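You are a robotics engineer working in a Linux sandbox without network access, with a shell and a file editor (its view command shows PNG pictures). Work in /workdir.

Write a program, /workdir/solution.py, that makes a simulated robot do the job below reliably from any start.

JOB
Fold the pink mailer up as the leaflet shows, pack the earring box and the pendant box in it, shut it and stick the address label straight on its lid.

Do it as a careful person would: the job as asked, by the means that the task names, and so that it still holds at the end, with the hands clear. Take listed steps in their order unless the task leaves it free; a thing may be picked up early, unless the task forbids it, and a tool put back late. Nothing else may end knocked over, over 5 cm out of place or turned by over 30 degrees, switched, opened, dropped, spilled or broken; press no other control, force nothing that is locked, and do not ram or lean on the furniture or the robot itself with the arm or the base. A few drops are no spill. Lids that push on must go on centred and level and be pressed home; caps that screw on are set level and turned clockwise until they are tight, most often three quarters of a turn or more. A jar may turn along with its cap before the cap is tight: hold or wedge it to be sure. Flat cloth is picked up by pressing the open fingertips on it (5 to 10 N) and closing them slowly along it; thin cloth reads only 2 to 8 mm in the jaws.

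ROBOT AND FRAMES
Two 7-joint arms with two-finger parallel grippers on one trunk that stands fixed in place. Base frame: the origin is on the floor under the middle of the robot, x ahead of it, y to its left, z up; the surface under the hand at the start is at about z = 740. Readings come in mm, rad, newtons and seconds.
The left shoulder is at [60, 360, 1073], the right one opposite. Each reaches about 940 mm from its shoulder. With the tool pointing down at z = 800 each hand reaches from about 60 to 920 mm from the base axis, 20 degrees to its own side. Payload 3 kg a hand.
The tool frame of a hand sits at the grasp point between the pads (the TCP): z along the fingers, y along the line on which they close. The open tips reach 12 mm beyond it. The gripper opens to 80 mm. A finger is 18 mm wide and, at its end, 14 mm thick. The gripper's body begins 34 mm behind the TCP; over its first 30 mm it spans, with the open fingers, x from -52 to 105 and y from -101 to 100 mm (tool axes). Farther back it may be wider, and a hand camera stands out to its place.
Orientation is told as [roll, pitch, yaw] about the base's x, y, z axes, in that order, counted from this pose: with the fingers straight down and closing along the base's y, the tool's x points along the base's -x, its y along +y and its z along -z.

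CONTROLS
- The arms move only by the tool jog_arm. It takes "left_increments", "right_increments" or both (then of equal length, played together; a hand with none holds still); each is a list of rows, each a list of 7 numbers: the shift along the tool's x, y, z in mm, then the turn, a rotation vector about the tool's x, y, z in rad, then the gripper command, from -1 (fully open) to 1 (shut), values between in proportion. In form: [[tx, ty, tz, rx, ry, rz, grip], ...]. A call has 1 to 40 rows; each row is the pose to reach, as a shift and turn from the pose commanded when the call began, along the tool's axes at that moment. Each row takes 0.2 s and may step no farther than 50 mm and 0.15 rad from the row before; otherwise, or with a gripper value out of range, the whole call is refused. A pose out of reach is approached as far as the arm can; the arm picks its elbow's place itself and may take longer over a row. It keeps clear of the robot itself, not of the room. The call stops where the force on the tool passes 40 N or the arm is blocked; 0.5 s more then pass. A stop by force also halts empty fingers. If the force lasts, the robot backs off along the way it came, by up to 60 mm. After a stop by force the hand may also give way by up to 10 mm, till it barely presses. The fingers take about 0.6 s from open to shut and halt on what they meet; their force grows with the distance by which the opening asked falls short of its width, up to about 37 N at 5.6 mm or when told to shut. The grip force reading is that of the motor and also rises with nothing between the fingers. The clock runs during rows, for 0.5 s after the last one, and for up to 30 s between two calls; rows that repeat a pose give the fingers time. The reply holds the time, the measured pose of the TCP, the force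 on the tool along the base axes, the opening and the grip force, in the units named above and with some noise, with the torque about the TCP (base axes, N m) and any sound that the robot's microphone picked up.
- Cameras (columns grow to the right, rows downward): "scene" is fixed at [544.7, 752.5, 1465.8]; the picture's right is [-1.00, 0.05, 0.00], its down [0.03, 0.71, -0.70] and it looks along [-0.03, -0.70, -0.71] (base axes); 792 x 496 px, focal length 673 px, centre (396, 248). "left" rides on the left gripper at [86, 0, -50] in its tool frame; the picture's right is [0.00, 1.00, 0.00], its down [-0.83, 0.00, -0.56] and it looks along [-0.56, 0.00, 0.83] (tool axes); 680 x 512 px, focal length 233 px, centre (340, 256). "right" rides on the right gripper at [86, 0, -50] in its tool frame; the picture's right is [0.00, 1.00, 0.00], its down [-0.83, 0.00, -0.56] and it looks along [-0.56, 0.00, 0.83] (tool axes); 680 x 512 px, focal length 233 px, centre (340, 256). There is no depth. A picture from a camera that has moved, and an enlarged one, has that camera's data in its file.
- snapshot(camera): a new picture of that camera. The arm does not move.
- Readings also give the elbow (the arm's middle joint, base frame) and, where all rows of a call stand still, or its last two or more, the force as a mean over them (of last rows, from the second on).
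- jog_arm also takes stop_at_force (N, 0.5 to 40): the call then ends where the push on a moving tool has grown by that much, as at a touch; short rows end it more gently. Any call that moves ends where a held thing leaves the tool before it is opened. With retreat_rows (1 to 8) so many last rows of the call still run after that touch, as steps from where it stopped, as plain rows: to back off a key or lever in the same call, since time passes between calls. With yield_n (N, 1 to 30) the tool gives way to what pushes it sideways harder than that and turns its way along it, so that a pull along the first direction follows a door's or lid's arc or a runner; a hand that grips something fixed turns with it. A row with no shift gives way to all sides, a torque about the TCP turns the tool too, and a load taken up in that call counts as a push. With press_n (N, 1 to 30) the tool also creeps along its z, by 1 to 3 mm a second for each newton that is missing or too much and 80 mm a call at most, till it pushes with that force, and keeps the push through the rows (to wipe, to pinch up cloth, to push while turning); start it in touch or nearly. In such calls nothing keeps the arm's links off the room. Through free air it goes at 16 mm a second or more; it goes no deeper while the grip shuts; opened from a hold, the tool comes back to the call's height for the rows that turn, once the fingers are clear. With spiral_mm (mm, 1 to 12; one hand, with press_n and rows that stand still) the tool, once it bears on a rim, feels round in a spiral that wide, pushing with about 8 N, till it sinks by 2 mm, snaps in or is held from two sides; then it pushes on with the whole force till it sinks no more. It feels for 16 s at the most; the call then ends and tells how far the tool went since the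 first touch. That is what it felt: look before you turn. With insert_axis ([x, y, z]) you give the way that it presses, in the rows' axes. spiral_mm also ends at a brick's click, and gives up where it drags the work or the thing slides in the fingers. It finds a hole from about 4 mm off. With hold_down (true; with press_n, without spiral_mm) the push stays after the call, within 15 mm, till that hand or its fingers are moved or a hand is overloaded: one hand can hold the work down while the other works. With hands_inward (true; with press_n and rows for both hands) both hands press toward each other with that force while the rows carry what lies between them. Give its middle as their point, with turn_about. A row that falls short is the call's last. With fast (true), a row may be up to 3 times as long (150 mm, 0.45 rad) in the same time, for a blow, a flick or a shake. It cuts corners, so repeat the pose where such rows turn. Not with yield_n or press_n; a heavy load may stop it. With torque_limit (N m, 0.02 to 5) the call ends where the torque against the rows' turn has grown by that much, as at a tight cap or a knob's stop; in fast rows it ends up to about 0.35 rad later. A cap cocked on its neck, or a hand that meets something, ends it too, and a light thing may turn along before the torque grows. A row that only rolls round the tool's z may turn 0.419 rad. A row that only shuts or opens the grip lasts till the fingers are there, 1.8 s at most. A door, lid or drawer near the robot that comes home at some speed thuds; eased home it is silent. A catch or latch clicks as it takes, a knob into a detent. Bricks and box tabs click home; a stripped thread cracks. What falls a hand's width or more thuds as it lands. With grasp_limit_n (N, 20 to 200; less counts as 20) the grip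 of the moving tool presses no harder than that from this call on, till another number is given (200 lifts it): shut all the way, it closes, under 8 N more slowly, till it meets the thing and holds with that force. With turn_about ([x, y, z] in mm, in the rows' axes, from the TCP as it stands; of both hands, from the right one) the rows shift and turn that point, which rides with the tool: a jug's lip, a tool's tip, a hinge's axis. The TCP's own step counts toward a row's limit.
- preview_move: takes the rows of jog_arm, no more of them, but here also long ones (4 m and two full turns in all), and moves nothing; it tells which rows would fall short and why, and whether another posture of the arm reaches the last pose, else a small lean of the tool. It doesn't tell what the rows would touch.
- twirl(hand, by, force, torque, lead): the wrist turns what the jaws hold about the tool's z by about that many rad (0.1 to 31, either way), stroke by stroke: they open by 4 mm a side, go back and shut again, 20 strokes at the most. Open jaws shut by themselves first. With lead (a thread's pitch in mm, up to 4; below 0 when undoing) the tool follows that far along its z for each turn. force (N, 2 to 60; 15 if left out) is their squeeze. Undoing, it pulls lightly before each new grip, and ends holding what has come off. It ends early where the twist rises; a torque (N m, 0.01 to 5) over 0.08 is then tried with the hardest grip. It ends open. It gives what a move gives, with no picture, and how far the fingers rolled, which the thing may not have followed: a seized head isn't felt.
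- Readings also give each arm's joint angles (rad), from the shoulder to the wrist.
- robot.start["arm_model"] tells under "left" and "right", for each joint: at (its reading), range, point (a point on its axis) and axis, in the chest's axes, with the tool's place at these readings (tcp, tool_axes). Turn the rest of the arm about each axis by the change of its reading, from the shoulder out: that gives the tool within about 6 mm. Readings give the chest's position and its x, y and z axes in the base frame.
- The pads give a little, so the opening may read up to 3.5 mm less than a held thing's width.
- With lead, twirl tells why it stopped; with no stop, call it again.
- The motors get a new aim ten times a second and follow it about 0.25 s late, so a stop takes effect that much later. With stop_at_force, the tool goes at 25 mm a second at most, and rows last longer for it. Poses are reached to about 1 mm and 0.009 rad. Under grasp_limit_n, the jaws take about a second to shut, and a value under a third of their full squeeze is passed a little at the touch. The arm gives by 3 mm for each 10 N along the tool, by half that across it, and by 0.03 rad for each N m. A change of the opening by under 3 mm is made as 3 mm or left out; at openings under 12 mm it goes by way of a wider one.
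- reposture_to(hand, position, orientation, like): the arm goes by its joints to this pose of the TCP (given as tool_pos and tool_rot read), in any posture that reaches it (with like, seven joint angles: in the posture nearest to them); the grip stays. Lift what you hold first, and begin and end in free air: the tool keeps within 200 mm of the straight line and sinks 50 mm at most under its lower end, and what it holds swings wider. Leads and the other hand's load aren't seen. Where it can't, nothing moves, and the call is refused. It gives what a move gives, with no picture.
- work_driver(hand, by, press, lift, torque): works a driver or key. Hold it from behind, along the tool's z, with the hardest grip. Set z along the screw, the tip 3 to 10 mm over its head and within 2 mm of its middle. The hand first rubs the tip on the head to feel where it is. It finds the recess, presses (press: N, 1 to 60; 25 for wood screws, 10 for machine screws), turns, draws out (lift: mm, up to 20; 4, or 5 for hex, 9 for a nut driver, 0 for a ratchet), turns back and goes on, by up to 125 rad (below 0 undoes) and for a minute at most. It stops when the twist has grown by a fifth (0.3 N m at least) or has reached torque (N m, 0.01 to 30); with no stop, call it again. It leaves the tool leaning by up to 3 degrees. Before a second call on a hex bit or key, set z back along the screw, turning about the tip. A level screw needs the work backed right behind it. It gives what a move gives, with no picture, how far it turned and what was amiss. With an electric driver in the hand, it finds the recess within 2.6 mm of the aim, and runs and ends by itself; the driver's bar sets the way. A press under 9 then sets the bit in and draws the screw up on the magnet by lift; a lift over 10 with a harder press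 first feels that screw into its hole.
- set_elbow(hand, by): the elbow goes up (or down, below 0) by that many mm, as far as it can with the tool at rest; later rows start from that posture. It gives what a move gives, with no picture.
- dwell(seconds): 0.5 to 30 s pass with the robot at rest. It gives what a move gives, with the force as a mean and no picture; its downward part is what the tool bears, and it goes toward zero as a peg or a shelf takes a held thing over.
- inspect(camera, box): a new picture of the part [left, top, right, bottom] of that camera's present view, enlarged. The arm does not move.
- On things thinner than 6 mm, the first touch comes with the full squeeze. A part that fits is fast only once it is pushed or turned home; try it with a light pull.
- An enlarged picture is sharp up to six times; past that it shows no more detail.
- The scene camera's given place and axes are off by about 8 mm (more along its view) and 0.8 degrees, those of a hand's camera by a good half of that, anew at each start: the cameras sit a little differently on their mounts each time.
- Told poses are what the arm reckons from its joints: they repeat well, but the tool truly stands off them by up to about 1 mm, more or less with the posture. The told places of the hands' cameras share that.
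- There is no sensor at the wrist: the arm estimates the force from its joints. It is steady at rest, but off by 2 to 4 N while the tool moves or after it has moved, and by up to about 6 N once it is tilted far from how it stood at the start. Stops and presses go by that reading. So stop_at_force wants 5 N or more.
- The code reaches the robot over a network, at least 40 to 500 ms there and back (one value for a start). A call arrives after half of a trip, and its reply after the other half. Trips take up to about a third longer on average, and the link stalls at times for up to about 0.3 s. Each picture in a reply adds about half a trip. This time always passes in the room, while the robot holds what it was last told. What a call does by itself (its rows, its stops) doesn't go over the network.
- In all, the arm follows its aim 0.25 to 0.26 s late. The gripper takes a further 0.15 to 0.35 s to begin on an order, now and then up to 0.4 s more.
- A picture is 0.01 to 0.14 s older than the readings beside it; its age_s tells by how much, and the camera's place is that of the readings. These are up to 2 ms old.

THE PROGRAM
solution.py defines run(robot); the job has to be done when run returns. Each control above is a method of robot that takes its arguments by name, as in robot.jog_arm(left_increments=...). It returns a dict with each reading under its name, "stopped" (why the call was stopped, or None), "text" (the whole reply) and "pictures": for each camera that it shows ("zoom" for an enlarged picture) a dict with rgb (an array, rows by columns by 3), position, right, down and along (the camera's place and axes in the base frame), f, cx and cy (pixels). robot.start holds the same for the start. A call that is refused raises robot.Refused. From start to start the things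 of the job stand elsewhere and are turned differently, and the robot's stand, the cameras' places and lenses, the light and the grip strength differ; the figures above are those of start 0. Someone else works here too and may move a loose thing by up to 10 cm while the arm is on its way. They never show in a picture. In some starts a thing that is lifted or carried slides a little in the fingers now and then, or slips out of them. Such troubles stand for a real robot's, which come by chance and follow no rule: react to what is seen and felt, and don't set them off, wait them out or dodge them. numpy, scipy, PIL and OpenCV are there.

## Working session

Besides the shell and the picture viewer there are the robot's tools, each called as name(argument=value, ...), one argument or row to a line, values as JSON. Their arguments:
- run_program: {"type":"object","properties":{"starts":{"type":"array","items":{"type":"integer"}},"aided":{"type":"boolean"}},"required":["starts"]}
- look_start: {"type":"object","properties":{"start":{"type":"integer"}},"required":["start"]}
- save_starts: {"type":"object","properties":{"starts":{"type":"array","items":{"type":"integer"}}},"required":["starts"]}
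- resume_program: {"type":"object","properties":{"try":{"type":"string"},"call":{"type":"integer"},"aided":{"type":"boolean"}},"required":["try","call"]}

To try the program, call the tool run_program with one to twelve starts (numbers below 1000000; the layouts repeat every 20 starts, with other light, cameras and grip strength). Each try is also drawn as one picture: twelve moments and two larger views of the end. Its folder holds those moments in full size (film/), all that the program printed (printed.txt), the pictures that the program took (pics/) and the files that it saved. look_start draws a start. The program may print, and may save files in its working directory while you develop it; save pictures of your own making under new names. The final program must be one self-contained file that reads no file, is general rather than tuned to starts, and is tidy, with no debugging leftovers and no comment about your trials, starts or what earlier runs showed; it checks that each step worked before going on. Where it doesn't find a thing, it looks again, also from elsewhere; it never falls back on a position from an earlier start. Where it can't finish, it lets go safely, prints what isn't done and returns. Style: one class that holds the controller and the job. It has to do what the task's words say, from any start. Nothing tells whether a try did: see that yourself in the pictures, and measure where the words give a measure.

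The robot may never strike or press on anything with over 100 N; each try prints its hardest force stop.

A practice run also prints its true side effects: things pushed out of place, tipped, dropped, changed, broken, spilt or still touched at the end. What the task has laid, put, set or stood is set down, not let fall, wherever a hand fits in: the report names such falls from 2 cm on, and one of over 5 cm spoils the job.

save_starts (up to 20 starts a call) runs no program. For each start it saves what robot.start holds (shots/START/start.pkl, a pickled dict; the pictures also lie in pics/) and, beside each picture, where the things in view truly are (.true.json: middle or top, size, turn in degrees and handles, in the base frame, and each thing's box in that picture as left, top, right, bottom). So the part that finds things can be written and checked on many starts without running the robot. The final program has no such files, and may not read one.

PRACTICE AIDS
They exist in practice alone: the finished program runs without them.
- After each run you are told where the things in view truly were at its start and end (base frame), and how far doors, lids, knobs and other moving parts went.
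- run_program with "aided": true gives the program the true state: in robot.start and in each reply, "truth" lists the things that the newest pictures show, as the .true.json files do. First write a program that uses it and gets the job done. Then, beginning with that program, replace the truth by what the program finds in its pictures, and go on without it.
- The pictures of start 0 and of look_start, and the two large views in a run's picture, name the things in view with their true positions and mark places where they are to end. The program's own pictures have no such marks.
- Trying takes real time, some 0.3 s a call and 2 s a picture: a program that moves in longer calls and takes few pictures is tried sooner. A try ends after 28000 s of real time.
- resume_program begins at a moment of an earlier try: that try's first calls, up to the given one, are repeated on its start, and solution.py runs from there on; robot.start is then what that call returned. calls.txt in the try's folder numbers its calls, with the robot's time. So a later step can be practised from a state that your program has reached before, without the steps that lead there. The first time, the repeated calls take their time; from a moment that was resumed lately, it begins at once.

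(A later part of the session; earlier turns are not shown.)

run_program(
  starts=[17],
  aided=true,
)

```text
start 17: the program ran to its end; ended at 82 s after 63 calls; force stops 0; side effects: order box is still touched; order box lid is still touched; picture: runs/026_start17/film.png
truly, at the start (base frame, mm): pink mailer middle [478.0, -8.0, 741.0], turned -93.0 degrees; earring box middle [499.0, 317.0, 760.0], turned -87.0 degrees; pink mailer inside top [482.0, -8.0, 743.0], turned -93.0 degrees; pendant box middle [609.0, 323.0, 760.0], turned -87.0 degrees; address label middle [530.0, -325.0, 815.0], turned -87.0 degrees; order board middle [559.0, 320.0, 745.0], turned -87.0 degrees; label feeder middle [573.0, -323.0, 777.0], turned -87.0 degrees; pink mailer right lid wing middle [642.0, -110.0, 741.0], turned to 0.0 degrees (shut 90.0, open 0.0); pink mailer right back ear middle [557.0, -115.0, 741.0], turned to 0.0 degrees (shut 90.0, open 0.0); pink mailer left inner wall middle [486.0, 173.0, 741.0], turned to 0.0 degrees (shut 90.0, open 0.0); pink mailer right inner wall middle [470.0, -189.0, 741.0], turned to 0.0 degrees (shut 90.0, open 0.0); pink mailer right wall top middle [472.0, -156.0, 741.0], turned to 0.0 degrees (shut 90.0, open 0.0); pink mailer right outer wall middle [473.0, -122.0, 741.0], turned to -0.0 degrees (shut 90.0, open 0.0); pink mailer lid middle [645.0, -15.0, 741.0], turned to -0.0 degrees (shut 90.0, open 0.0); pink mailer left wall top middle [485.0, 140.0, 741.0], turned to 0.0 degrees (shut 90.0, open 0.0); pink mailer back wall middle [563.0, -12.0, 741.0], turned to -0.0 degrees (shut 90.0, open 0.0)
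truly, at the end (base frame, mm): pink mailer middle [479.0, -9.0, 742.0], turned -92.0 degrees; earring box middle [499.0, 317.0, 760.0], turned -87.0 degrees; pink mailer inside top [483.0, -9.0, 743.0], turned -92.0 degrees; pendant box middle [609.0, 323.0, 760.0], turned -87.0 degrees; pink mailer right back ear middle [557.0, -116.0, 742.0], turned to 0.0 degrees (shut 90.0, open 0.0); pink mailer back wall middle [563.0, -12.0, 741.0], turned to -0.0 degrees (shut 90.0, open 0.0); pink mailer left back ear middle [566.0, 91.0, 742.0], turned to 0.0 degrees (shut 90.0, open 0.0); pink mailer right lid wing middle [642.0, -110.0, 742.0], turned to 0.0 degrees (shut 90.0, open 0.0); pink mailer left wall top middle [485.0, 139.0, 742.0], turned to -0.0 degrees (shut 90.0, open 0.0); pink mailer left inner wall middle [486.0, 172.0, 742.0], turned to -0.0 degrees (shut 90.0, open 0.0); pink mailer right outer wall middle [474.0, -123.0, 742.0], turned to 0.0 degrees (shut 90.0, open 0.0); pink mailer left outer wall middle [483.0, 105.0, 742.0], turned to -0.0 degrees (shut 90.0, open 0.0); pink mailer lid middle [646.0, -16.0, 741.0], turned to 0.0 degrees (shut 90.0, open 0.0); pink mailer left lid wing middle [650.0, 79.0, 742.0], turned to 0.0 degrees (shut 90.0, open 0.0); pink mailer right wall top middle [473.0, -156.0, 742.0], turned to -0.0 degrees (shut 90.0, open 0.0); pink mailer right inner wall middle [471.0, -190.0, 742.0], turned to -0.0 degrees (shut 90.0, open 0.0)
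truly, parts that move: pink mailer right lid wing turns from 90 (shut) to 0 (open) degrees: 0 at the start, 0 to 0 on the way, 0 at the end; pink mailer right back ear turns from 90 (shut) to 0 (open) degrees: 0 at the start, 0 to 0 on the way, 0 at the end; pink mailer left inner wall turns from 90 (shut) to 0 (open) degrees: 0 at the start, 0 to 0 on the way, -0 at the end; pink mailer right inner wall turns from 90 (shut) to 0 (open) degrees: 0 at the start, 0 to 0 on the way, -0 at the end; pink mailer right wall top turns from 90 (shut) to 0 (open) degrees: 0 at the start, 0 to 0 on the way, -0 at the end; pink mailer right outer wall turns from 90 (shut) to 0 (open) degrees: -0 at the start, -0 to -0 on the way, 0 at the end; pink mailer lid turns from 90 (shut) to 0 (open) degrees: -0 at the start, -0 to -0 on the way, 0 at the end; pink mailer left wall top turns from 90 (shut) to 0 (open) degrees: 0 at the start, 0 to 0 on the way, -0 at the end
```

```bash
cd /workdir; ./lg 150 | grep -E "side|back|stop|hold"
```

```text
#3 7 hold r[60. 85. -0.1] e[0.2 0.5 6. ] F[ 4 -5 15] g80 oF[ 1 -1 1] M=478,-8,742,-93,0
#8 14 side l[-142. 82. -0.2] e[-0.5 0.3 0.7] F[-3 -1 4] g0 oF[ 4 -4 15] M=478,-8,742,-92,0
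#9 15 side l[-141. 82. -0.2] e[-0.7 0.5 0.8] F[-3 -1 3] g0 oF[ 3 -4 15] M=478,-8,742,-92,0
#10 16 side l[-140. 82. -0.2] e[-0.4 0.5 0.8] F[-3 0 3] g0 oF[ 4 -4 15] M=478,-8,742,-92,0
#11 17 side l[-139. 82. -0.2] e[-0.5 0.2 0.7] F[-3 -2 4] g0 oF[ 4 -4 15] M=478,-8,742,-92,0
#12 18 side l[-138. 82. -0.2] e[-1.2 0.4 0.7] F[-4 -3 3] g0 oF[ 3 -4 15] M=478,-8,742,-92,0
#15 22 TRY side 1 l[-136.2 82. 13.4] e[ 0.3 0.1 -0. ] F[-1 -2 1] g0 oF[ 4 -4 15] M=478,-8,742,-92,0 lbe=1
#19 27 TRY side 2 l[-135.2 82. 13.4] e[-0.4 -0.2 -0.5] F[-1 -1 1] g0 oF[ 3 -4 15] M=478,-8,742,-92,0 lbe=1
#23 32 TRY side 3 l[-134.2 82. 13.4] e[ 0.5 0.2 -0.1] F[ 0 -1 0] g0 oF[ 4 -3 15] M=478,-9,742,-92,0
#27 37 TRY side 1.5 l[-135.7 82. 13.4] e[-0.1 0.1 -0.3] F[-1 -2 0] g0 oF[ 3 -3 14] M=479,-9,742,-92,0 lbe=1
#31 42 TRY side 2.5 l[-134.7 82. 13.4] e[ 0.5 -0.1 -0.6] F[ 2 -1 1] g0 oF[ 4 -3 15] M=479,-9,742,-92,0
#38 52 back l[-147. 82. -0.] e[-0.2 0.4 0.4] F[-1 -3 4] g0 oF[ 4 -3 15] M=479,-9,742,-92,0
#39 53 back l[-146. 82. -0.] e[-0.6 0.2 0.5] F[-1 0 4] g0 oF[ 4 -3 15] M=479,-9,742,-92,0
#40 53 back l[-145. 82. -0.] e[-0.7 0. 0.7] F[-2 -2 6] g0 oF[ 4 -3 15] M=479,-9,742,-92,0
#41 54 back l[-144. 82. -0.] e[-0.5 0.2 0.6] F[-2 -2 4] g0 oF[ 4 -3 15] M=479,-9,742,-92,0
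#42 55 back l[-143. 82. -0.] e[-0.4 0.1 0.5] F[-2 -2 4] g0 oF[ 4 -3 15] M=479,-9,742,-92,0
#45 59 TRY back 1 l[-140.5 82. 13.4] e[-0.7 0.1 -0.8] F[-5 -1 -1] g0 oF[ 4 -3 15] M=479,-9,742,-92,0 lbe=14
#49 64 TRY back 2 l[-139.5 82. 13.4] e[-1.8 0.1 -1. ] F[-6 -2 -1] g0 oF[ 4 -3 14] M=479,-9,742,-92,0 lbe=14
#53 69 TRY back 3 l[-138.5 82. 13.4] e[-2.6 0. -0.8] F[-5 1 1] g0 oF[ 4 -3 14] M=479,-9,742,-92,0 lbe=14
#57 74 TRY back 1.5 l[-140. 82. 13.4] e[-1.2 -0.1 -1. ] F[-1 0 0] g0 oF[ 4 -3 15] M=479,-9,742,-92,0 lbe=14
#61 80 TRY back 2.5 l[-139. 82. 13.4] e[-2. 0.1 -0.9] F[-3 0 1] g0 oF[ 4 -3 15] M=479,-9,742,-92,0 lbe=14
```

```bash
cd /workdir; cat base.py; cat mk; cat lg; ls runs | tail -5
```

```text
import numpy as np, cv2, pickle
from scipy.spatial.transform import Rotation as Rot
np.set_printoptions(suppress=True,precision=1,linewidth=200)
R0=np.diag([-1.,1,-1])
def rpy2R(r): return Rot.from_euler('xyz',r).as_matrix()@R0
def R2rpy(R): return Rot.from_matrix(R@R0.T).as_euler('xyz')
def rz(a): return Rot.from_euler('z',a,degrees=True).as_matrix()
def ry(a): return Rot.from_euler('y',a,degrees=True).as_matrix()
def rx(a): return Rot.from_euler('x',a,degrees=True).as_matrix()
def V(*a): return np.array(a,float)
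def ori(z,x):
    z=V(*z);z/=np.linalg.norm(z);x=V(*x);x-=z*(x@z);x/=np.linalg.norm(x)
    return np.c_[x,np.cross(z,x),z]
LOG=open("log.txt","w")
def print(*a): LOG.write(" ".join(map(str,a))+"\n"); LOG.flush()
L,Rr='left','right'
class Count:
    def __init__(s,r): s.r=r; s.n=0
    def __getattr__(s,k):
        def f(**kw):
            o=getattr(s.r,k)(**kw); s.n+=1; return o
        return f
class B:
    def __init__(s,robot):
        s.r=Count(robot); s.last=robot.start; s.hist={}
        s.cmd={h:s.meas(h) for h in(L,Rr)}
        s.grip={h:(1 if s.last[h+'_finger_gap']<10 else 1-s.last[h+'_finger_gap']/40) for h in(L,Rr)}
        for h in s.grip: s.grip[h]=max(-1,s.grip[h])
        s.O=V(0,0,0); s.M=np.eye(3); s.ang={}; s.th={}
        if RESUME:
            s.cmd,s.grip,s.O,s.M,s.ang,s.r.n=pickle.loads(bytes.fromhex(RESUME))
    def save(s):
        s.hist[s.r.n]=pickle.dumps((s.cmd,s.grip,s.O,s.M,s.ang,s.r.n)).hex(); pickle.dump(s.hist,open('hist.pkl','wb'))
    def meas(s,h): return np.array(s.last[h+'_tool_pos'],float),rpy2R(s.last[h+'_tool_rot'])
    def frame(s,x,y,yaw): s.O=V(x,y,740); s.M=rz(yaw)
    def tip(s,h):
        p,R=s.meas(h); return s.M.T@(p+12*R[:,2]-s.O)
    def ctip(s,h):
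        p,R=s.cmd[h]; return s.M.T@(p+12*R[:,2]-s.O)
    def cR(s,h): return s.M.T@s.cmd[h][1]
    def state(s):
        t=s.last.get('truth') or []
        if isinstance(t,dict): t=t['things']
        out=[]
        for x in t:
            s.th[x['name']]=x
            if 'now' in x:
                n=''.join(w[0] for w in x['name'].split()[2:]); s.ang[n]=x['now']
                if abs(x['now'])>0.5: out.append(f"{n}={x['now']:.0f}")
            elif x['name']=='pink mailer': out.append(f"M={x['centre']},{x['yaw']},{x['tilt']}")
        return ' '.join(sorted(out))
    def log(s,h,tag=''):
        o=s.last; g=L if h==Rr else Rr
        f=lambda k:(s.M.T@np.array(o[k+'_force'])).round().astype(int)
        s.state(); s.save()
        print(f"#{s.r.n} {o['time_s']:.0f} {tag} {h[0]}{s.ctip(h)} e{s.tip(h)-s.ctip(h)} F{f(h)} g{o[h+'_finger_gap']:.0f} oF{f(g)} {(o['stopped'] or '')[:60]} {s.state()}",*[l for l in o['text'].split('\n') if 'sound' in l or 'heard' in l or 'short' in l])
    def path(s,h,pts,step=30,rs=0.1,grip=None,tag='',**kw):
        """pts: list of (tip, R) in the mailer frame"""
        if grip is not None: s.grip[h]=grip
        p0,Q0=s.cmd[h]; W=[]
        for p,R in pts:
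            R=Q0 if R is None else s.M@R
            p=s.O+s.M@V(*p)-12*R[:,2]
            w=Rot.from_matrix(Q0.T@R).as_rotvec()
            n=int(max(1,np.ceil(np.linalg.norm(p-p0)/step-1e-6),np.ceil(np.linalg.norm(w)/rs)))
            W+=[(p0+(p-p0)*k/n,Q0@Rot.from_rotvec(w*k/n).as_matrix()) for k in range(1,n+1)]
            p0,Q0=p,R
        for i in range(0,len(W),40):
            p0,Q0=s.cmd[h]
            rows=[[*map(float,Q0.T@(p-p0)),*map(float,Rot.from_matrix(Q0.T@R).as_rotvec()),float(s.grip[h])] for p,R in W[i:i+40]]
            o=s.last=s.r.jog_arm(**{h+'_increments':rows},**kw)
            s.cmd[h]=W[i:i+40][-1]
            if o['stopped'] or 'press_n' in kw or 'short' in o['text']:
                s.cmd[h]=s.meas(h)
                if o['stopped']:
                    if 'force' in o['stopped']: s.cmd={k:s.meas(k) for k in(L,Rr)}
                    break
        s.log(h,tag); return o
    def both(s,pl,pr,grip=(None,None),tag='',**kw):
        """rows (tip,R) for both hands, one row each"""
        for h,g in zip((L,Rr),grip):
            if g is not None: s.grip[h]=g
        for i in range(0,len(pl),40):
            arg={}
            for h,pts in((L,pl),(Rr,pr)):
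                p0,Q0=s.cmd[h]; rows=[]; Q=Q0
                for p,R in pts[i:i+40]:
                    Q=Q if R is None else s.M@R
                    p=s.O+s.M@V(*p)-12*Q[:,2]
                    rows.append([*map(float,Q0.T@(p-p0)),*map(float,Rot.from_matrix(Q0.T@Q).as_rotvec()),float(s.grip[h])])
                arg[h+'_increments']=rows; s.cmd[h]=(p,Q)
            o=s.last=s.r.jog_arm(**arg,**kw)
            if o['stopped'] or 'short' in o['text']:
                s.cmd={h:s.meas(h) for h in(L,Rr)}; break
        s.log(L,tag); s.log(Rr,tag); return o
    def go(s,h,p,R=None,**kw): return s.path(h,[(p,R)],**kw)
    def snap(s,c):
        s.last2=s.r.snapshot(camera=c); 
        if 'truth' in s.last2: s.last=dict(s.last,truth=s.last2['truth'])
        s.save(); return s.last2['pictures'][c]
    def dwell(s,t,h=Rr): s.last=s.r.dwell(seconds=t); s.log(h,'dwell')
DN=(0,0,-1)
UP=V(0,0,1)
def tool(lean,cam):
    """lean: horizontal vector, length = degrees, the way the hand leans; cam: camera side"""
    l=V(*lean,0); a=np.linalg.norm(l)
    R=ori(DN,(*cam,0))
    return R if a==0 else Rot.from_rotvec(np.cross(UP,l/a)*np.radians(a)).as_matrix()@R
def sink(R):
    """how far the rounded tip reaches below its middle"""
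    return 8.5*abs(R[2,0])
class Pad:
    """outer pad of an open hand; n = outward direction, cam = camera side, side = lean toward the camera"""
    def __init__(s,n,cam,side=0,lean=3.,gap=80):
        s.n=V(*n,0); c=V(*cam,0); s.grip=1-gap/40
        s.R=Rot.from_rotvec(np.cross(UP,s.n)*np.radians(lean)).as_matrix()@tool(c[:2]*side,cam)
        s.out=s.R[:,1]*np.sign(s.R[:,1]@s.n)*gap/2-UP*(sink(s.R)+14*np.sin(np.radians(lean)))
    def __call__(s,p): return V(*p)-s.out
def hold(b,h,p,R,grip=1,z=-3,top=3,hi=90):
    k=sink(R)+top-3
    b.go(h,(*p,hi+k),R,grip=grip); b.go(h,(*p,7+k)); b.go(h,(*p,z+k),step=1.5,tag='hold')
def catch(b,h,pad,hinge,r,pre=2.0,hi=90):
    H=V(*hinge,0); at=lambda d,z: pad(H+pad.n*d+UP*z)
    b.go(h,at(r+7,hi),pad.R,grip=pad.grip); b.go(h,at(r+7,5)); b.go(h,at(r+7,-.4),step=2)
    d=r-pre+.5
    for k in range(4):
        b.go(h,at(d,-.3),step=2)
        e=(b.tip(h)-b.ctip(h))@pad.n
        if e>pre-.5: break
        d-=pre+.2-e
    return at,d
def arc(at,d,a0,a1,da=2.5,drop=0): return [(at(d*np.cos(a),d*np.sin(a)-drop),None) for a in np.radians(np.arange(a0,a1+.01,da))]
def roll(at,r,c,a0,a1,da=4):
    """no-slip stroke: edge on the pad c over the tip, past 90 the tip on the face"""
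    out=[]
    for a in np.radians(np.linspace(a0,a1,int(np.ceil(abs(a1-a0)/da))+1)):
        q=V(np.cos(a),np.sin(a)); n=V(q[1],-q[0])*1.5
        p=(r*q-V(0,c) if a<np.pi/2 else (r-c)*q)+n+V(0,1.5)
        out.append((at(*p),None))
    return out
#!/usr/bin/env python3
import sys,pickle,glob
r=None
if len(sys.argv)>1: r=pickle.load(open(glob.glob(f'runs/{int(sys.argv[1]):03d}_*')[0]+'/hist.pkl','rb'))[int(sys.argv[2])]
open('solution.py','w').write(f'RESUME={r!r}\n'+open('base.py').read()+open('/tmp/x.py').read())
#!/bin/bash
d=$(ls -d /workdir/runs/*/ | sort | tail -1); echo $d; cat $d/log.txt | sed -e 's/M=\[\([0-9]*\)\.0, \(-*[0-9]*\)\.0, \([0-9]*\)\.0\],\(-*[0-9]*\)\.0/M=\1,\2,\3,\4/' -e 's/  */ /g' | cut -c1-${1:-220}
022_start17
023_start17
024_start17
025_start17
026_start17
```

View /workdir/start0/pics/000_scene.png

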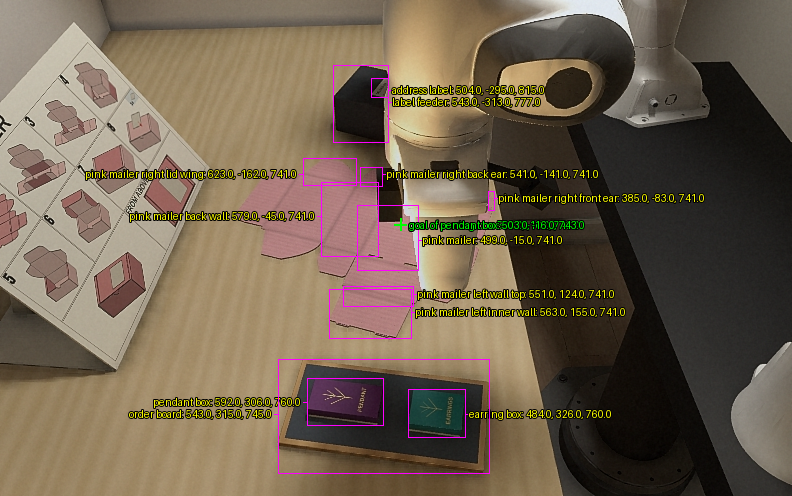

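```bash
cd /workdir; ls tmp | head -80; cat /tmp/x.py; ./lg 200 | tail -30; cat shots/17/pics/000_scene.true.json | head -c 3000
```

```text
hand.py
m.png
mont.py
o.png
ortho.py
def run(robot):
    b=B(robot); b.frame(478,-8,-92.5)
    hold(b,Rr,(60,85),tool((20,0),(1,0)),grip=-1,z=-3)
    H=V(-80,82,0); n=V(-1,0,0); r=51
    for name,R,off in (('side',tool((2,0),(-1,0)),9),('back',tool((2,0),(0,-1)),14)):
        at=lambda d,z: H+n*(d+off)+UP*(z+off*np.sin(np.radians(2)))
        b.go(L,at(r+7,40),R,grip=1); b.go(L,at(r+7,5)); b.go(L,at(r+7,-.5),step=2); b.snap(L)
        for d in (r+2,r+1,r,r-1,r-2): b.go(L,at(d,-.5),step=2,tag=name)
        e=(b.tip(L)-b.ctip(L))@n; r0=r-2+e
        for pre in (1,2,3,1.5,2.5):
            b.go(L,at(r0+2,-.7),step=3); b.go(L,at(r0-pre,-.7),step=2)
            b.path(L,[(at(r0*np.cos(a)-pre,r0*np.sin(a)-.7),None) for a in np.radians([1.5,3,5,7,10,13,16])],tag=f'TRY {name} {pre}')
            b.path(L,[(at(r0+3,8),None),(at(r0+3,3),None)],step=5)
        b.go(L,at(r+7,40))
#33 44 l[-147. 82. 40.3] e[-0.4 -0.2 -0.2] F[ 0 -1 0] g0 oF[ 3 -2 13] M=479,-9,742,-92,0
#34 48 l[-152. 82. 40.5] e[0.3 0.3 0.4] F[0 0 0] g0 oF[ 4 -3 15] M=479,-9,742,-92,0
#35 49 l[-152. 82. 5.5] e[ 0.4 -0. 0. ] F[ 2 -1 2] g0 oF[ 4 -3 15] M=479,-9,742,-92,0
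#36 51 l[-152. 82. -0.] e[ 0. -0.4 0.5] F[ 0 -3 2] g0 oF[ 4 -3 14] M=479,-9,742,-92,0
#38 52 back l[-147. 82. -0.] e[-0.2 0.4 0.4] F[-1 -3 4] g0 oF[ 4 -3 15] M=479,-9,742,-92,0
#39 53 back l[-146. 82. -0.] e[-0.6 0.2 0.5] F[-1 0 4] g0 oF[ 4 -3 15] M=479,-9,742,-92,0
#40 53 back l[-145. 82. -0.] e[-0.7 0. 0.7] F[-2 -2 6] g0 oF[ 4 -3 15] M=479,-9,742,-92,0
#41 54 back l[-144. 82. -0.] e[-0.5 0.2 0.6] F[-2 -2 4] g0 oF[ 4 -3 15] M=479,-9,742,-92,0
#42 55 back l[-143. 82. -0.] e[-0.4 0.1 0.5] F[-2 -2 4] g0 oF[ 4 -3 15] M=479,-9,742,-92,0
#43 56 l[-145.4 82. -0.2] e[ 1.3 -0.2 0.9] F[ 4 -2 5] g0 oF[ 4 -3 15] M=479,-9,742,-92,0
#44 57 l[-142.4 82. -0.2] e[-0.6 0.2 0.6] F[-2 -5 5] g0 oF[ 4 -2 14] M=479,-9,742,-92,0
#45 59 TRY back 1 l[-140.5 82. 13.4] e[-0.7 0.1 -0.8] F[-5 -1 -1] g0 oF[ 4 -3 15] M=479,-9,742,-92,0 lbe=14
#46 60 l[-146.4 82. 3.5] e[ 0.5 0.4 -0.3] F[ 0 -2 3] g0 oF[ 4 -3 15] M=479,-9,742,-92,0
#47 61 l[-145.4 82. -0.2] e[-0.3 -0.1 1. ] F[-1 -2 5] g0 oF[ 4 -3 15] M=479,-9,742,-92,0
#48 62 l[-141.4 82. -0.2] e[-1.5 0.1 0.8] F[-4 -3 4] g0 oF[ 4 -3 15] M=479,-9,742,-92,0
#49 64 TRY back 2 l[-139.5 82. 13.4] e[-1.8 0.1 -1. ] F[-6 -2 -1] g0 oF[ 4 -3 14] M=479,-9,742,-92,0 lbe=14
#50 65 l[-146.4 82. 3.5] e[-0.1 -0. -0.4] F[ 0 -2 2] g0 oF[ 4 -3 15] M=479,-9,742,-92,0
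#51 66 l[-145.4 82. -0.2] e[ 0. -0.2 0.7] F[-1 -4 4] g0 oF[ 4 -2 15] M=479,-9,742,-92,0
#52 67 l[-140.4 82. -0.2] e[-2.4 -0.1 0.8] F[-7 -4 4] g0 oF[ 4 -2 14] M=479,-9,742,-92,0
#53 69 TRY back 3 l[-138.5 82. 13.4] e[-2.6 0. -0.8] F[-5 1 1] g0 oF[ 4 -3 14] M=479,-9,742,-92,0 lbe=14
#54 70 l[-146.4 82. 3.5] e[-0.5 0.2 0.2] F[ 0 -1 1] g0 oF[ 4 -3 16] M=479,-9,742,-92,0
#55 71 l[-145.4 82. -0.2] e[0.2 0.3 0.9] F[-1 -2 4] g0 oF[ 4 -3 15] M=479,-9,742,-92,0
#56 72 l[-141.9 82. -0.2] e[-1.5 -0.1 0.7] F[-2 -3 4] g0 oF[ 4 -3 15] M=479,-9,742,-92,0
#57 74 TRY back 1.5 l[-140. 82. 13.4] e[-1.2 -0.1 -1. ] F[-1 0 0] g0 oF[ 4 -3 15] M=479,-9,742,-92,0 lbe=14
#58 75 l[-146.4 82. 3.5] e[ 0.3 -0.2 -0.6] F[ 0 -2 3] g0 oF[ 4 -3 15] M=479,-9,742,-92,0
#59 76 l[-145.4 82. -0.2] e[-0.1 0.4 0.8] F[ 0 -2 3] g0 oF[ 4 -3 15] M=479,-9,742,-92,0
#60 78 l[-140.9 82. -0.2] e[-1.8 0.2 1. ] F[-5 -2 2] g0 oF[ 4 -3 15] M=479,-9,742,-92,0
#61 80 TRY back 2.5 l[-139. 82. 13.4] e[-2. 0.1 -0.9] F[-3 0 1] g0 oF[ 4 -3 15] M=479,-9,742,-92,0 lbe=14
#62 81 l[-146.4 82. 3.5] e[ 0. -0.5 -0.2] F[ 0 -3 1] g0 oF[ 4 -2 14] M=479,-9,742,-92,0
#63 82 l[-152. 82. 40.5] e[-0.1 -0.6 -0.6] F[ 1 -1 1] g0 oF[ 4 -2 14] M=479,-9,742,-92,0
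{"time_s": 0.0, "things": [{"name": "pink mailer", "centre": [478.0, -8.0, 741.0], "size": [166.0, 108.0, 3.0], "yaw": -93.0, "tilt": 0, "foot_top_z": [740.0, 743.0], "box": [339, 244, 427, 322]}, {"name": "earring box", "centre": [499.0, 317.0, 760.0], "size": [48.0, 62.0, 18.0], "yaw": -87.0, "tilt": 0, "foot_top_z": [751.0, 769.0], "box": [231, 338, 267, 376]}, {"name": "pink mailer inside", "top": [482.0, -8.0, 743.0], "size": [122.0, 81.0], "yaw": -93.0}, {"name": "pendant box", "centre": [609.0, 323.0, 760.0], "size": [44.0, 85.0, 18.0], "yaw": -87.0, "tilt": 0, "foot_top_z": [751.0, 769.0], "box": [213, 294, 242, 338]}, {"name": "address label", "centre": [530.0, -325.0, 815.0], "size": [60.0, 80.0, 0.0], "yaw": -87.0, "tilt": 0, "foot_top_z": [814.0, 816.0], "box": [465, 159, 508, 199]}, {"name": "order board", "centre": [559.0, 320.0, 745.0], "size": [120.0, 240.0, 11.0], "yaw": -87.0, "tilt": 0, "foot_top_z": [740.0, 751.0], "box": [212, 276, 290, 399]}, {"name": "label feeder", "centre": [573.0, -323.0, 777.0], "size": [120.0, 118.0, 75.0], "yaw": -87.0, "tilt": 0, "foot_top_z": [740.0, 815.0], "box": [435, 142, 507, 208]}, {"name": "pink mailer right lid wing", "centre": [642.0, -110.0, 741.0], "handles": [[651.0, -132.0, 741.0]], "moves": "turns", "axis": [-1.0, 0.04, 0.0], "pivot": [641.0, -87.0, 741.0], "now": 0.0, "shut_open": [90.0, 0.0], "box": [363, 189, 392, 225]}, {"name": "pink mailer right back ear", "centre": [557.0, -115.0, 741.0], "handles": [[552.0, -133.0, 741.0]], "moves": "turns", "axis": [-1.0, 0.04, 0.0], "pivot": [560.0, -92.0, 741.0], "now": 0.0, "shut_open": [90.0, 0.0], "box": [388, 220, 417, 244]}, {"name": "pink mailer left inner wall", "centre": [486.0, 173.0, 741.0], "handles": [[487.0, 195.0, 741.0]], "moves": "turns", "axis": [1.0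, -0.04, 0.0], "pivot": [485.0, 143.0, 741.0], "now": 0.0, "shut_open": [90.0, 0.0], "box": [291, 298, 336, 351]}, {"name": "pink mailer right inner wall", "centre": [470.0, -189.0, 741.0], "handles": [[469.0, -211.0, 741.0]], "moves": "turns", "axis": [-1.0, 0.04, 0.0], "pivot": [471.0, -159.0, 741.0], "now": 0.0, "shut_open": [90.0, 0.0], "box": [427, 219, 472, 267]}, {"name": "pink mailer right wall top", "centre": [472.0, -156.0, 741.0], "moves": "turns", "axis": [-1.0, 0.04, 0.0], "pivot": [472.0, -152.0, 741.0], "now": 0.0, "shut_open": [90.0, 0.0], "box": [425, 231, 451, 268]}, {"name": "pink mailer right outer wall", "centre": [473.0, -122.0, 741.0], "moves": "turns", "axis": [-1.0, 0.04, 0.0], "pivot": [474.0, -91.0, 741.0], "now": -0.0, "shut_open": [90.0, 0.0], "box": [402, 231, 450, 283]}, {"name": "pink mailer lid", "centre": [645.0, -15.0, 741.0], "moves": "turns", "axis": [-0.04, -1.0, 0.0], "pivot": [593.0, -13.0, 741.0], "now": -0.0, "shut_open": [90.0, 0.0], "box": [308, 191, 384, 257]}, {"name": "pink mailer left wall top", "centre": [485.0, 140.0, 741.0], "moves": "turns", "axis": [1.0, -0.04, 0.0], "pivot": [484.0, 136.0, 741.0], "now": 0.0, "shut_open": [90.
```

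```bash
cd /workdir; cat tmp/ortho.py; cat tmp/mont.py; ls runs/002_start17/pics runs/003_start17/pics 2>/dev/null | head -40; ls runs
```

```text
import pickle,numpy as np,cv2,json
def proj(P,X):
    d=X-np.array(P['position']); z=d@np.array(P['along'])
    return P['cx']+P['f']*(d@np.array(P['right']))/z, P['cy']+P['f']*(d@np.array(P['down']))/z
def load(f):
    P=json.load(open(f.replace('.png','.json'))); P['rgb']=cv2.imread(f)[:,:,::-1]; return P
if __name__=='__main__':
    Ps=pickle.load(open('runs/003_start17/P.pkl','rb'))
    a=np.radians(-92.7); c=np.array([478,-8.,743]); ex=np.array([np.cos(a),np.sin(a),0]); ey=np.array([-np.sin(a),np.cos(a),0])
    s=3
    u,v=np.meshgrid(np.arange(-230*s,230*s)/s,np.arange(290*s,-130*s,-1)/s)
    X=c+u[...,None]*ex+v[...,None]*ey
    out=np.zeros(u.shape+(3,),np.uint8)
    for P in Ps:
        x,y=proj(P,X); m=(x>0)&(x<679)&(y>0)&(y<511)
        im=cv2.remap(P['rgb'],(x-.5).astype('f'),(y-.5).astype('f'),cv2.INTER_LINEAR); out[m]=im[m]
    out=np.ascontiguousarray(out[:,:,::-1])
    for k in range(-220,231,20):
        cv2.line(out,((k+230)*s,0),((k+230)*s,12),(0,0,0)); cv2.putText(out,str(k),((k+230)*s-12,25),0,.4,(0,0,0))
    for k in range(-120,290,20):
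        cv2.line(out,(0,(290-k)*s),(12,(290-k)*s),(0,0,0)); cv2.putText(out,str(k),(14,(290-k)*s+4),0,.4,(0,0,0))
    cv2.imwrite('tmp/o.png',out)
import sys,cv2,numpy as np
def mont(files,out,cols,scale=1.0,labels=None):
    ims=[]
    for i,f in enumerate(files):
        im=cv2.imread(f) if isinstance(f,str) else f
        im=cv2.resize(im,None,fx=scale,fy=scale,interpolation=cv2.INTER_AREA if scale<1 else cv2.INTER_CUBIC)
        lab=labels[i] if labels else (f.split('/')[-1] if isinstance(f,str) else str(i))
        cv2.putText(im,lab,(3,14),0,0.5,(0,255,255),1)
        ims.append(im)
    h=max(i.shape[0] for i in ims);w=max(i.shape[1] for i in ims)
    rows=(len(ims)+cols-1)//cols
    M=np.zeros((rows*h,cols*w,3),np.uint8)
    for k,im in enumerate(ims):
        M[k//cols*h:k//cols*h+im.shape[0],k%cols*w:k%cols*w+im.shape[1]]=im
    cv2.imwrite(out,M)
if __name__=='__main__':
    mont(sys.argv[4:],sys.argv[1],int(sys.argv[2]),float(sys.argv[3]))
runs/002_start17/pics:
000_left.json
000_left.png
000_right.json
000_right.png
000_scene.json
000_scene.png
002_right.json
002_right.png
004_right.json
004_right.png
005_zoom.json
005_zoom.png
006_zoom.json
006_zoom.png
007_zoom.json
007_zoom.png
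008_zoom.json
008_zoom.png
009_zoom.json
009_zoom.png
012_right.json
012_right.png
013_zoom.json
013_zoom.png
015_right.json
015_right.png
016_zoom.json
016_zoom.png
017_scene.json
017_scene.png

runs/003_start17/pics:
000_left.json
000_left.png
000_right.json
000_right.png
000_scene.json
000_scene.png
003_right.json
002_start17
003_start17
004_start17
005_start17
006_start17
007_start17
008_start17
009_start17
010_start17
011_start17
012_start17
013_start17
014_start17
015_start17
016_start17
017_start17
018_start17
019_start17
020_start17
021_start17
022_start17
023_start17
024_start17
025_start17
026_start17
```

View /workdir/tmp/o.png

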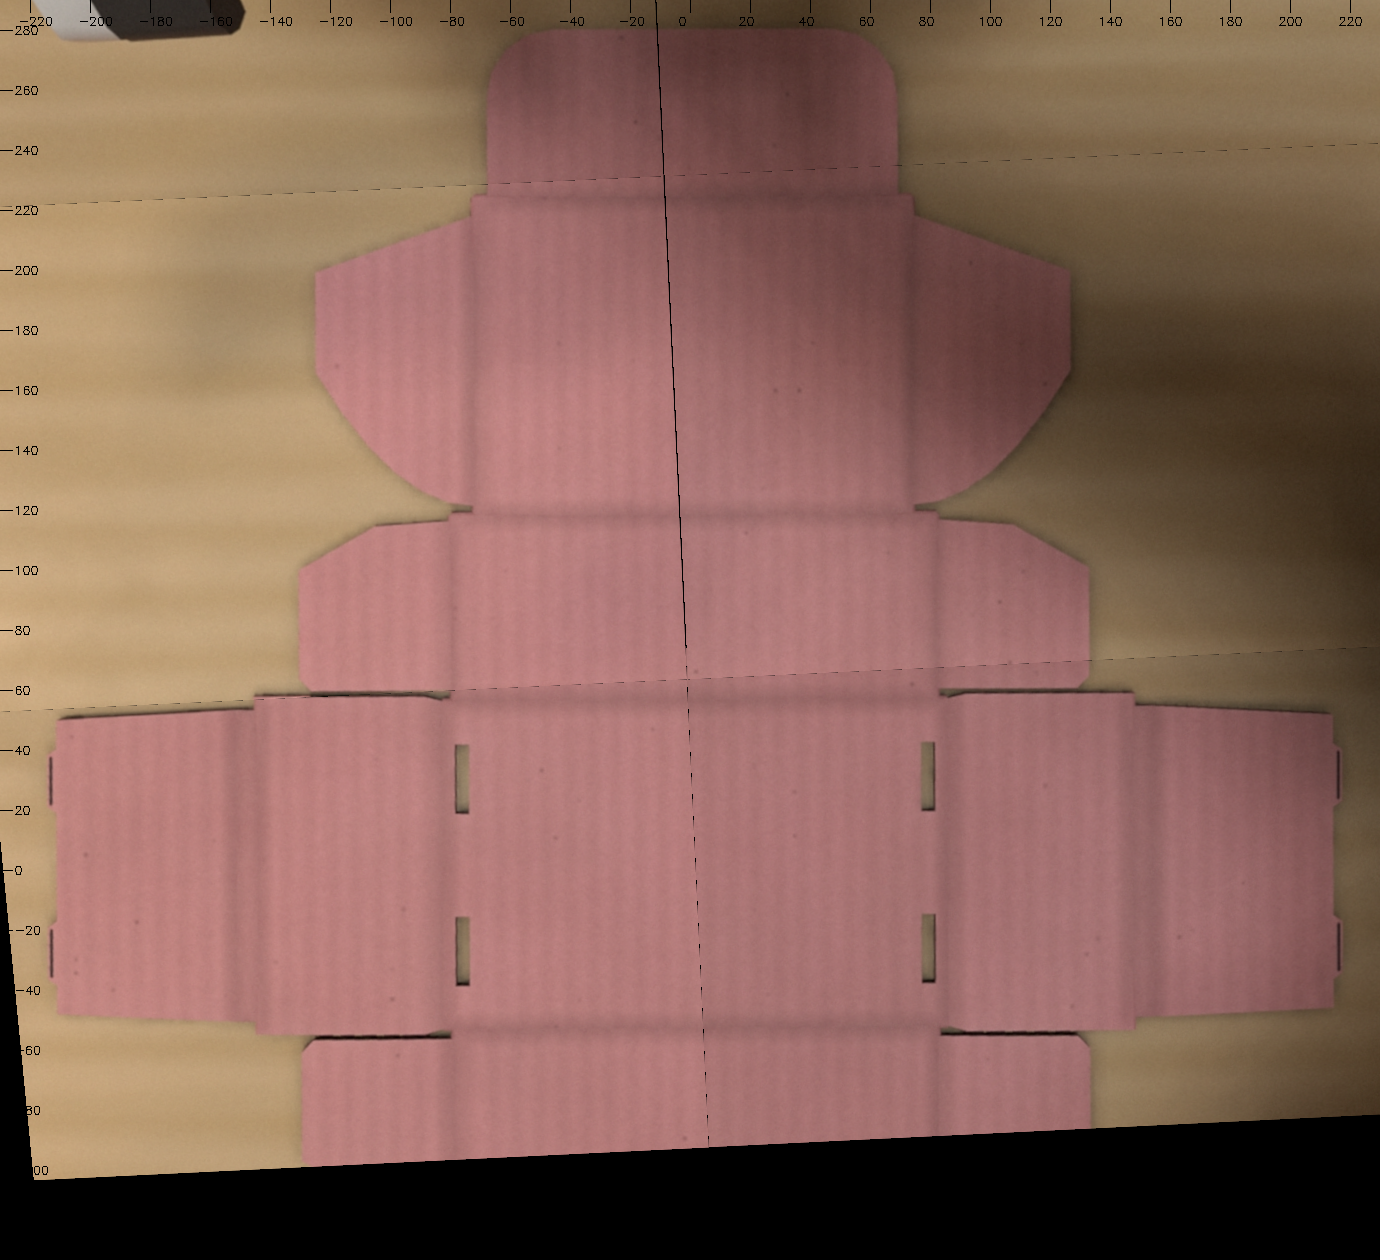

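```bash
cd /workdir; python3 tmp/mont.py tmp/m.png 3 0.8 runs/002_start17/pics/00[5-9]_zoom.png runs/002_start17/pics/013_zoom.png
```

```text
(no output)
```

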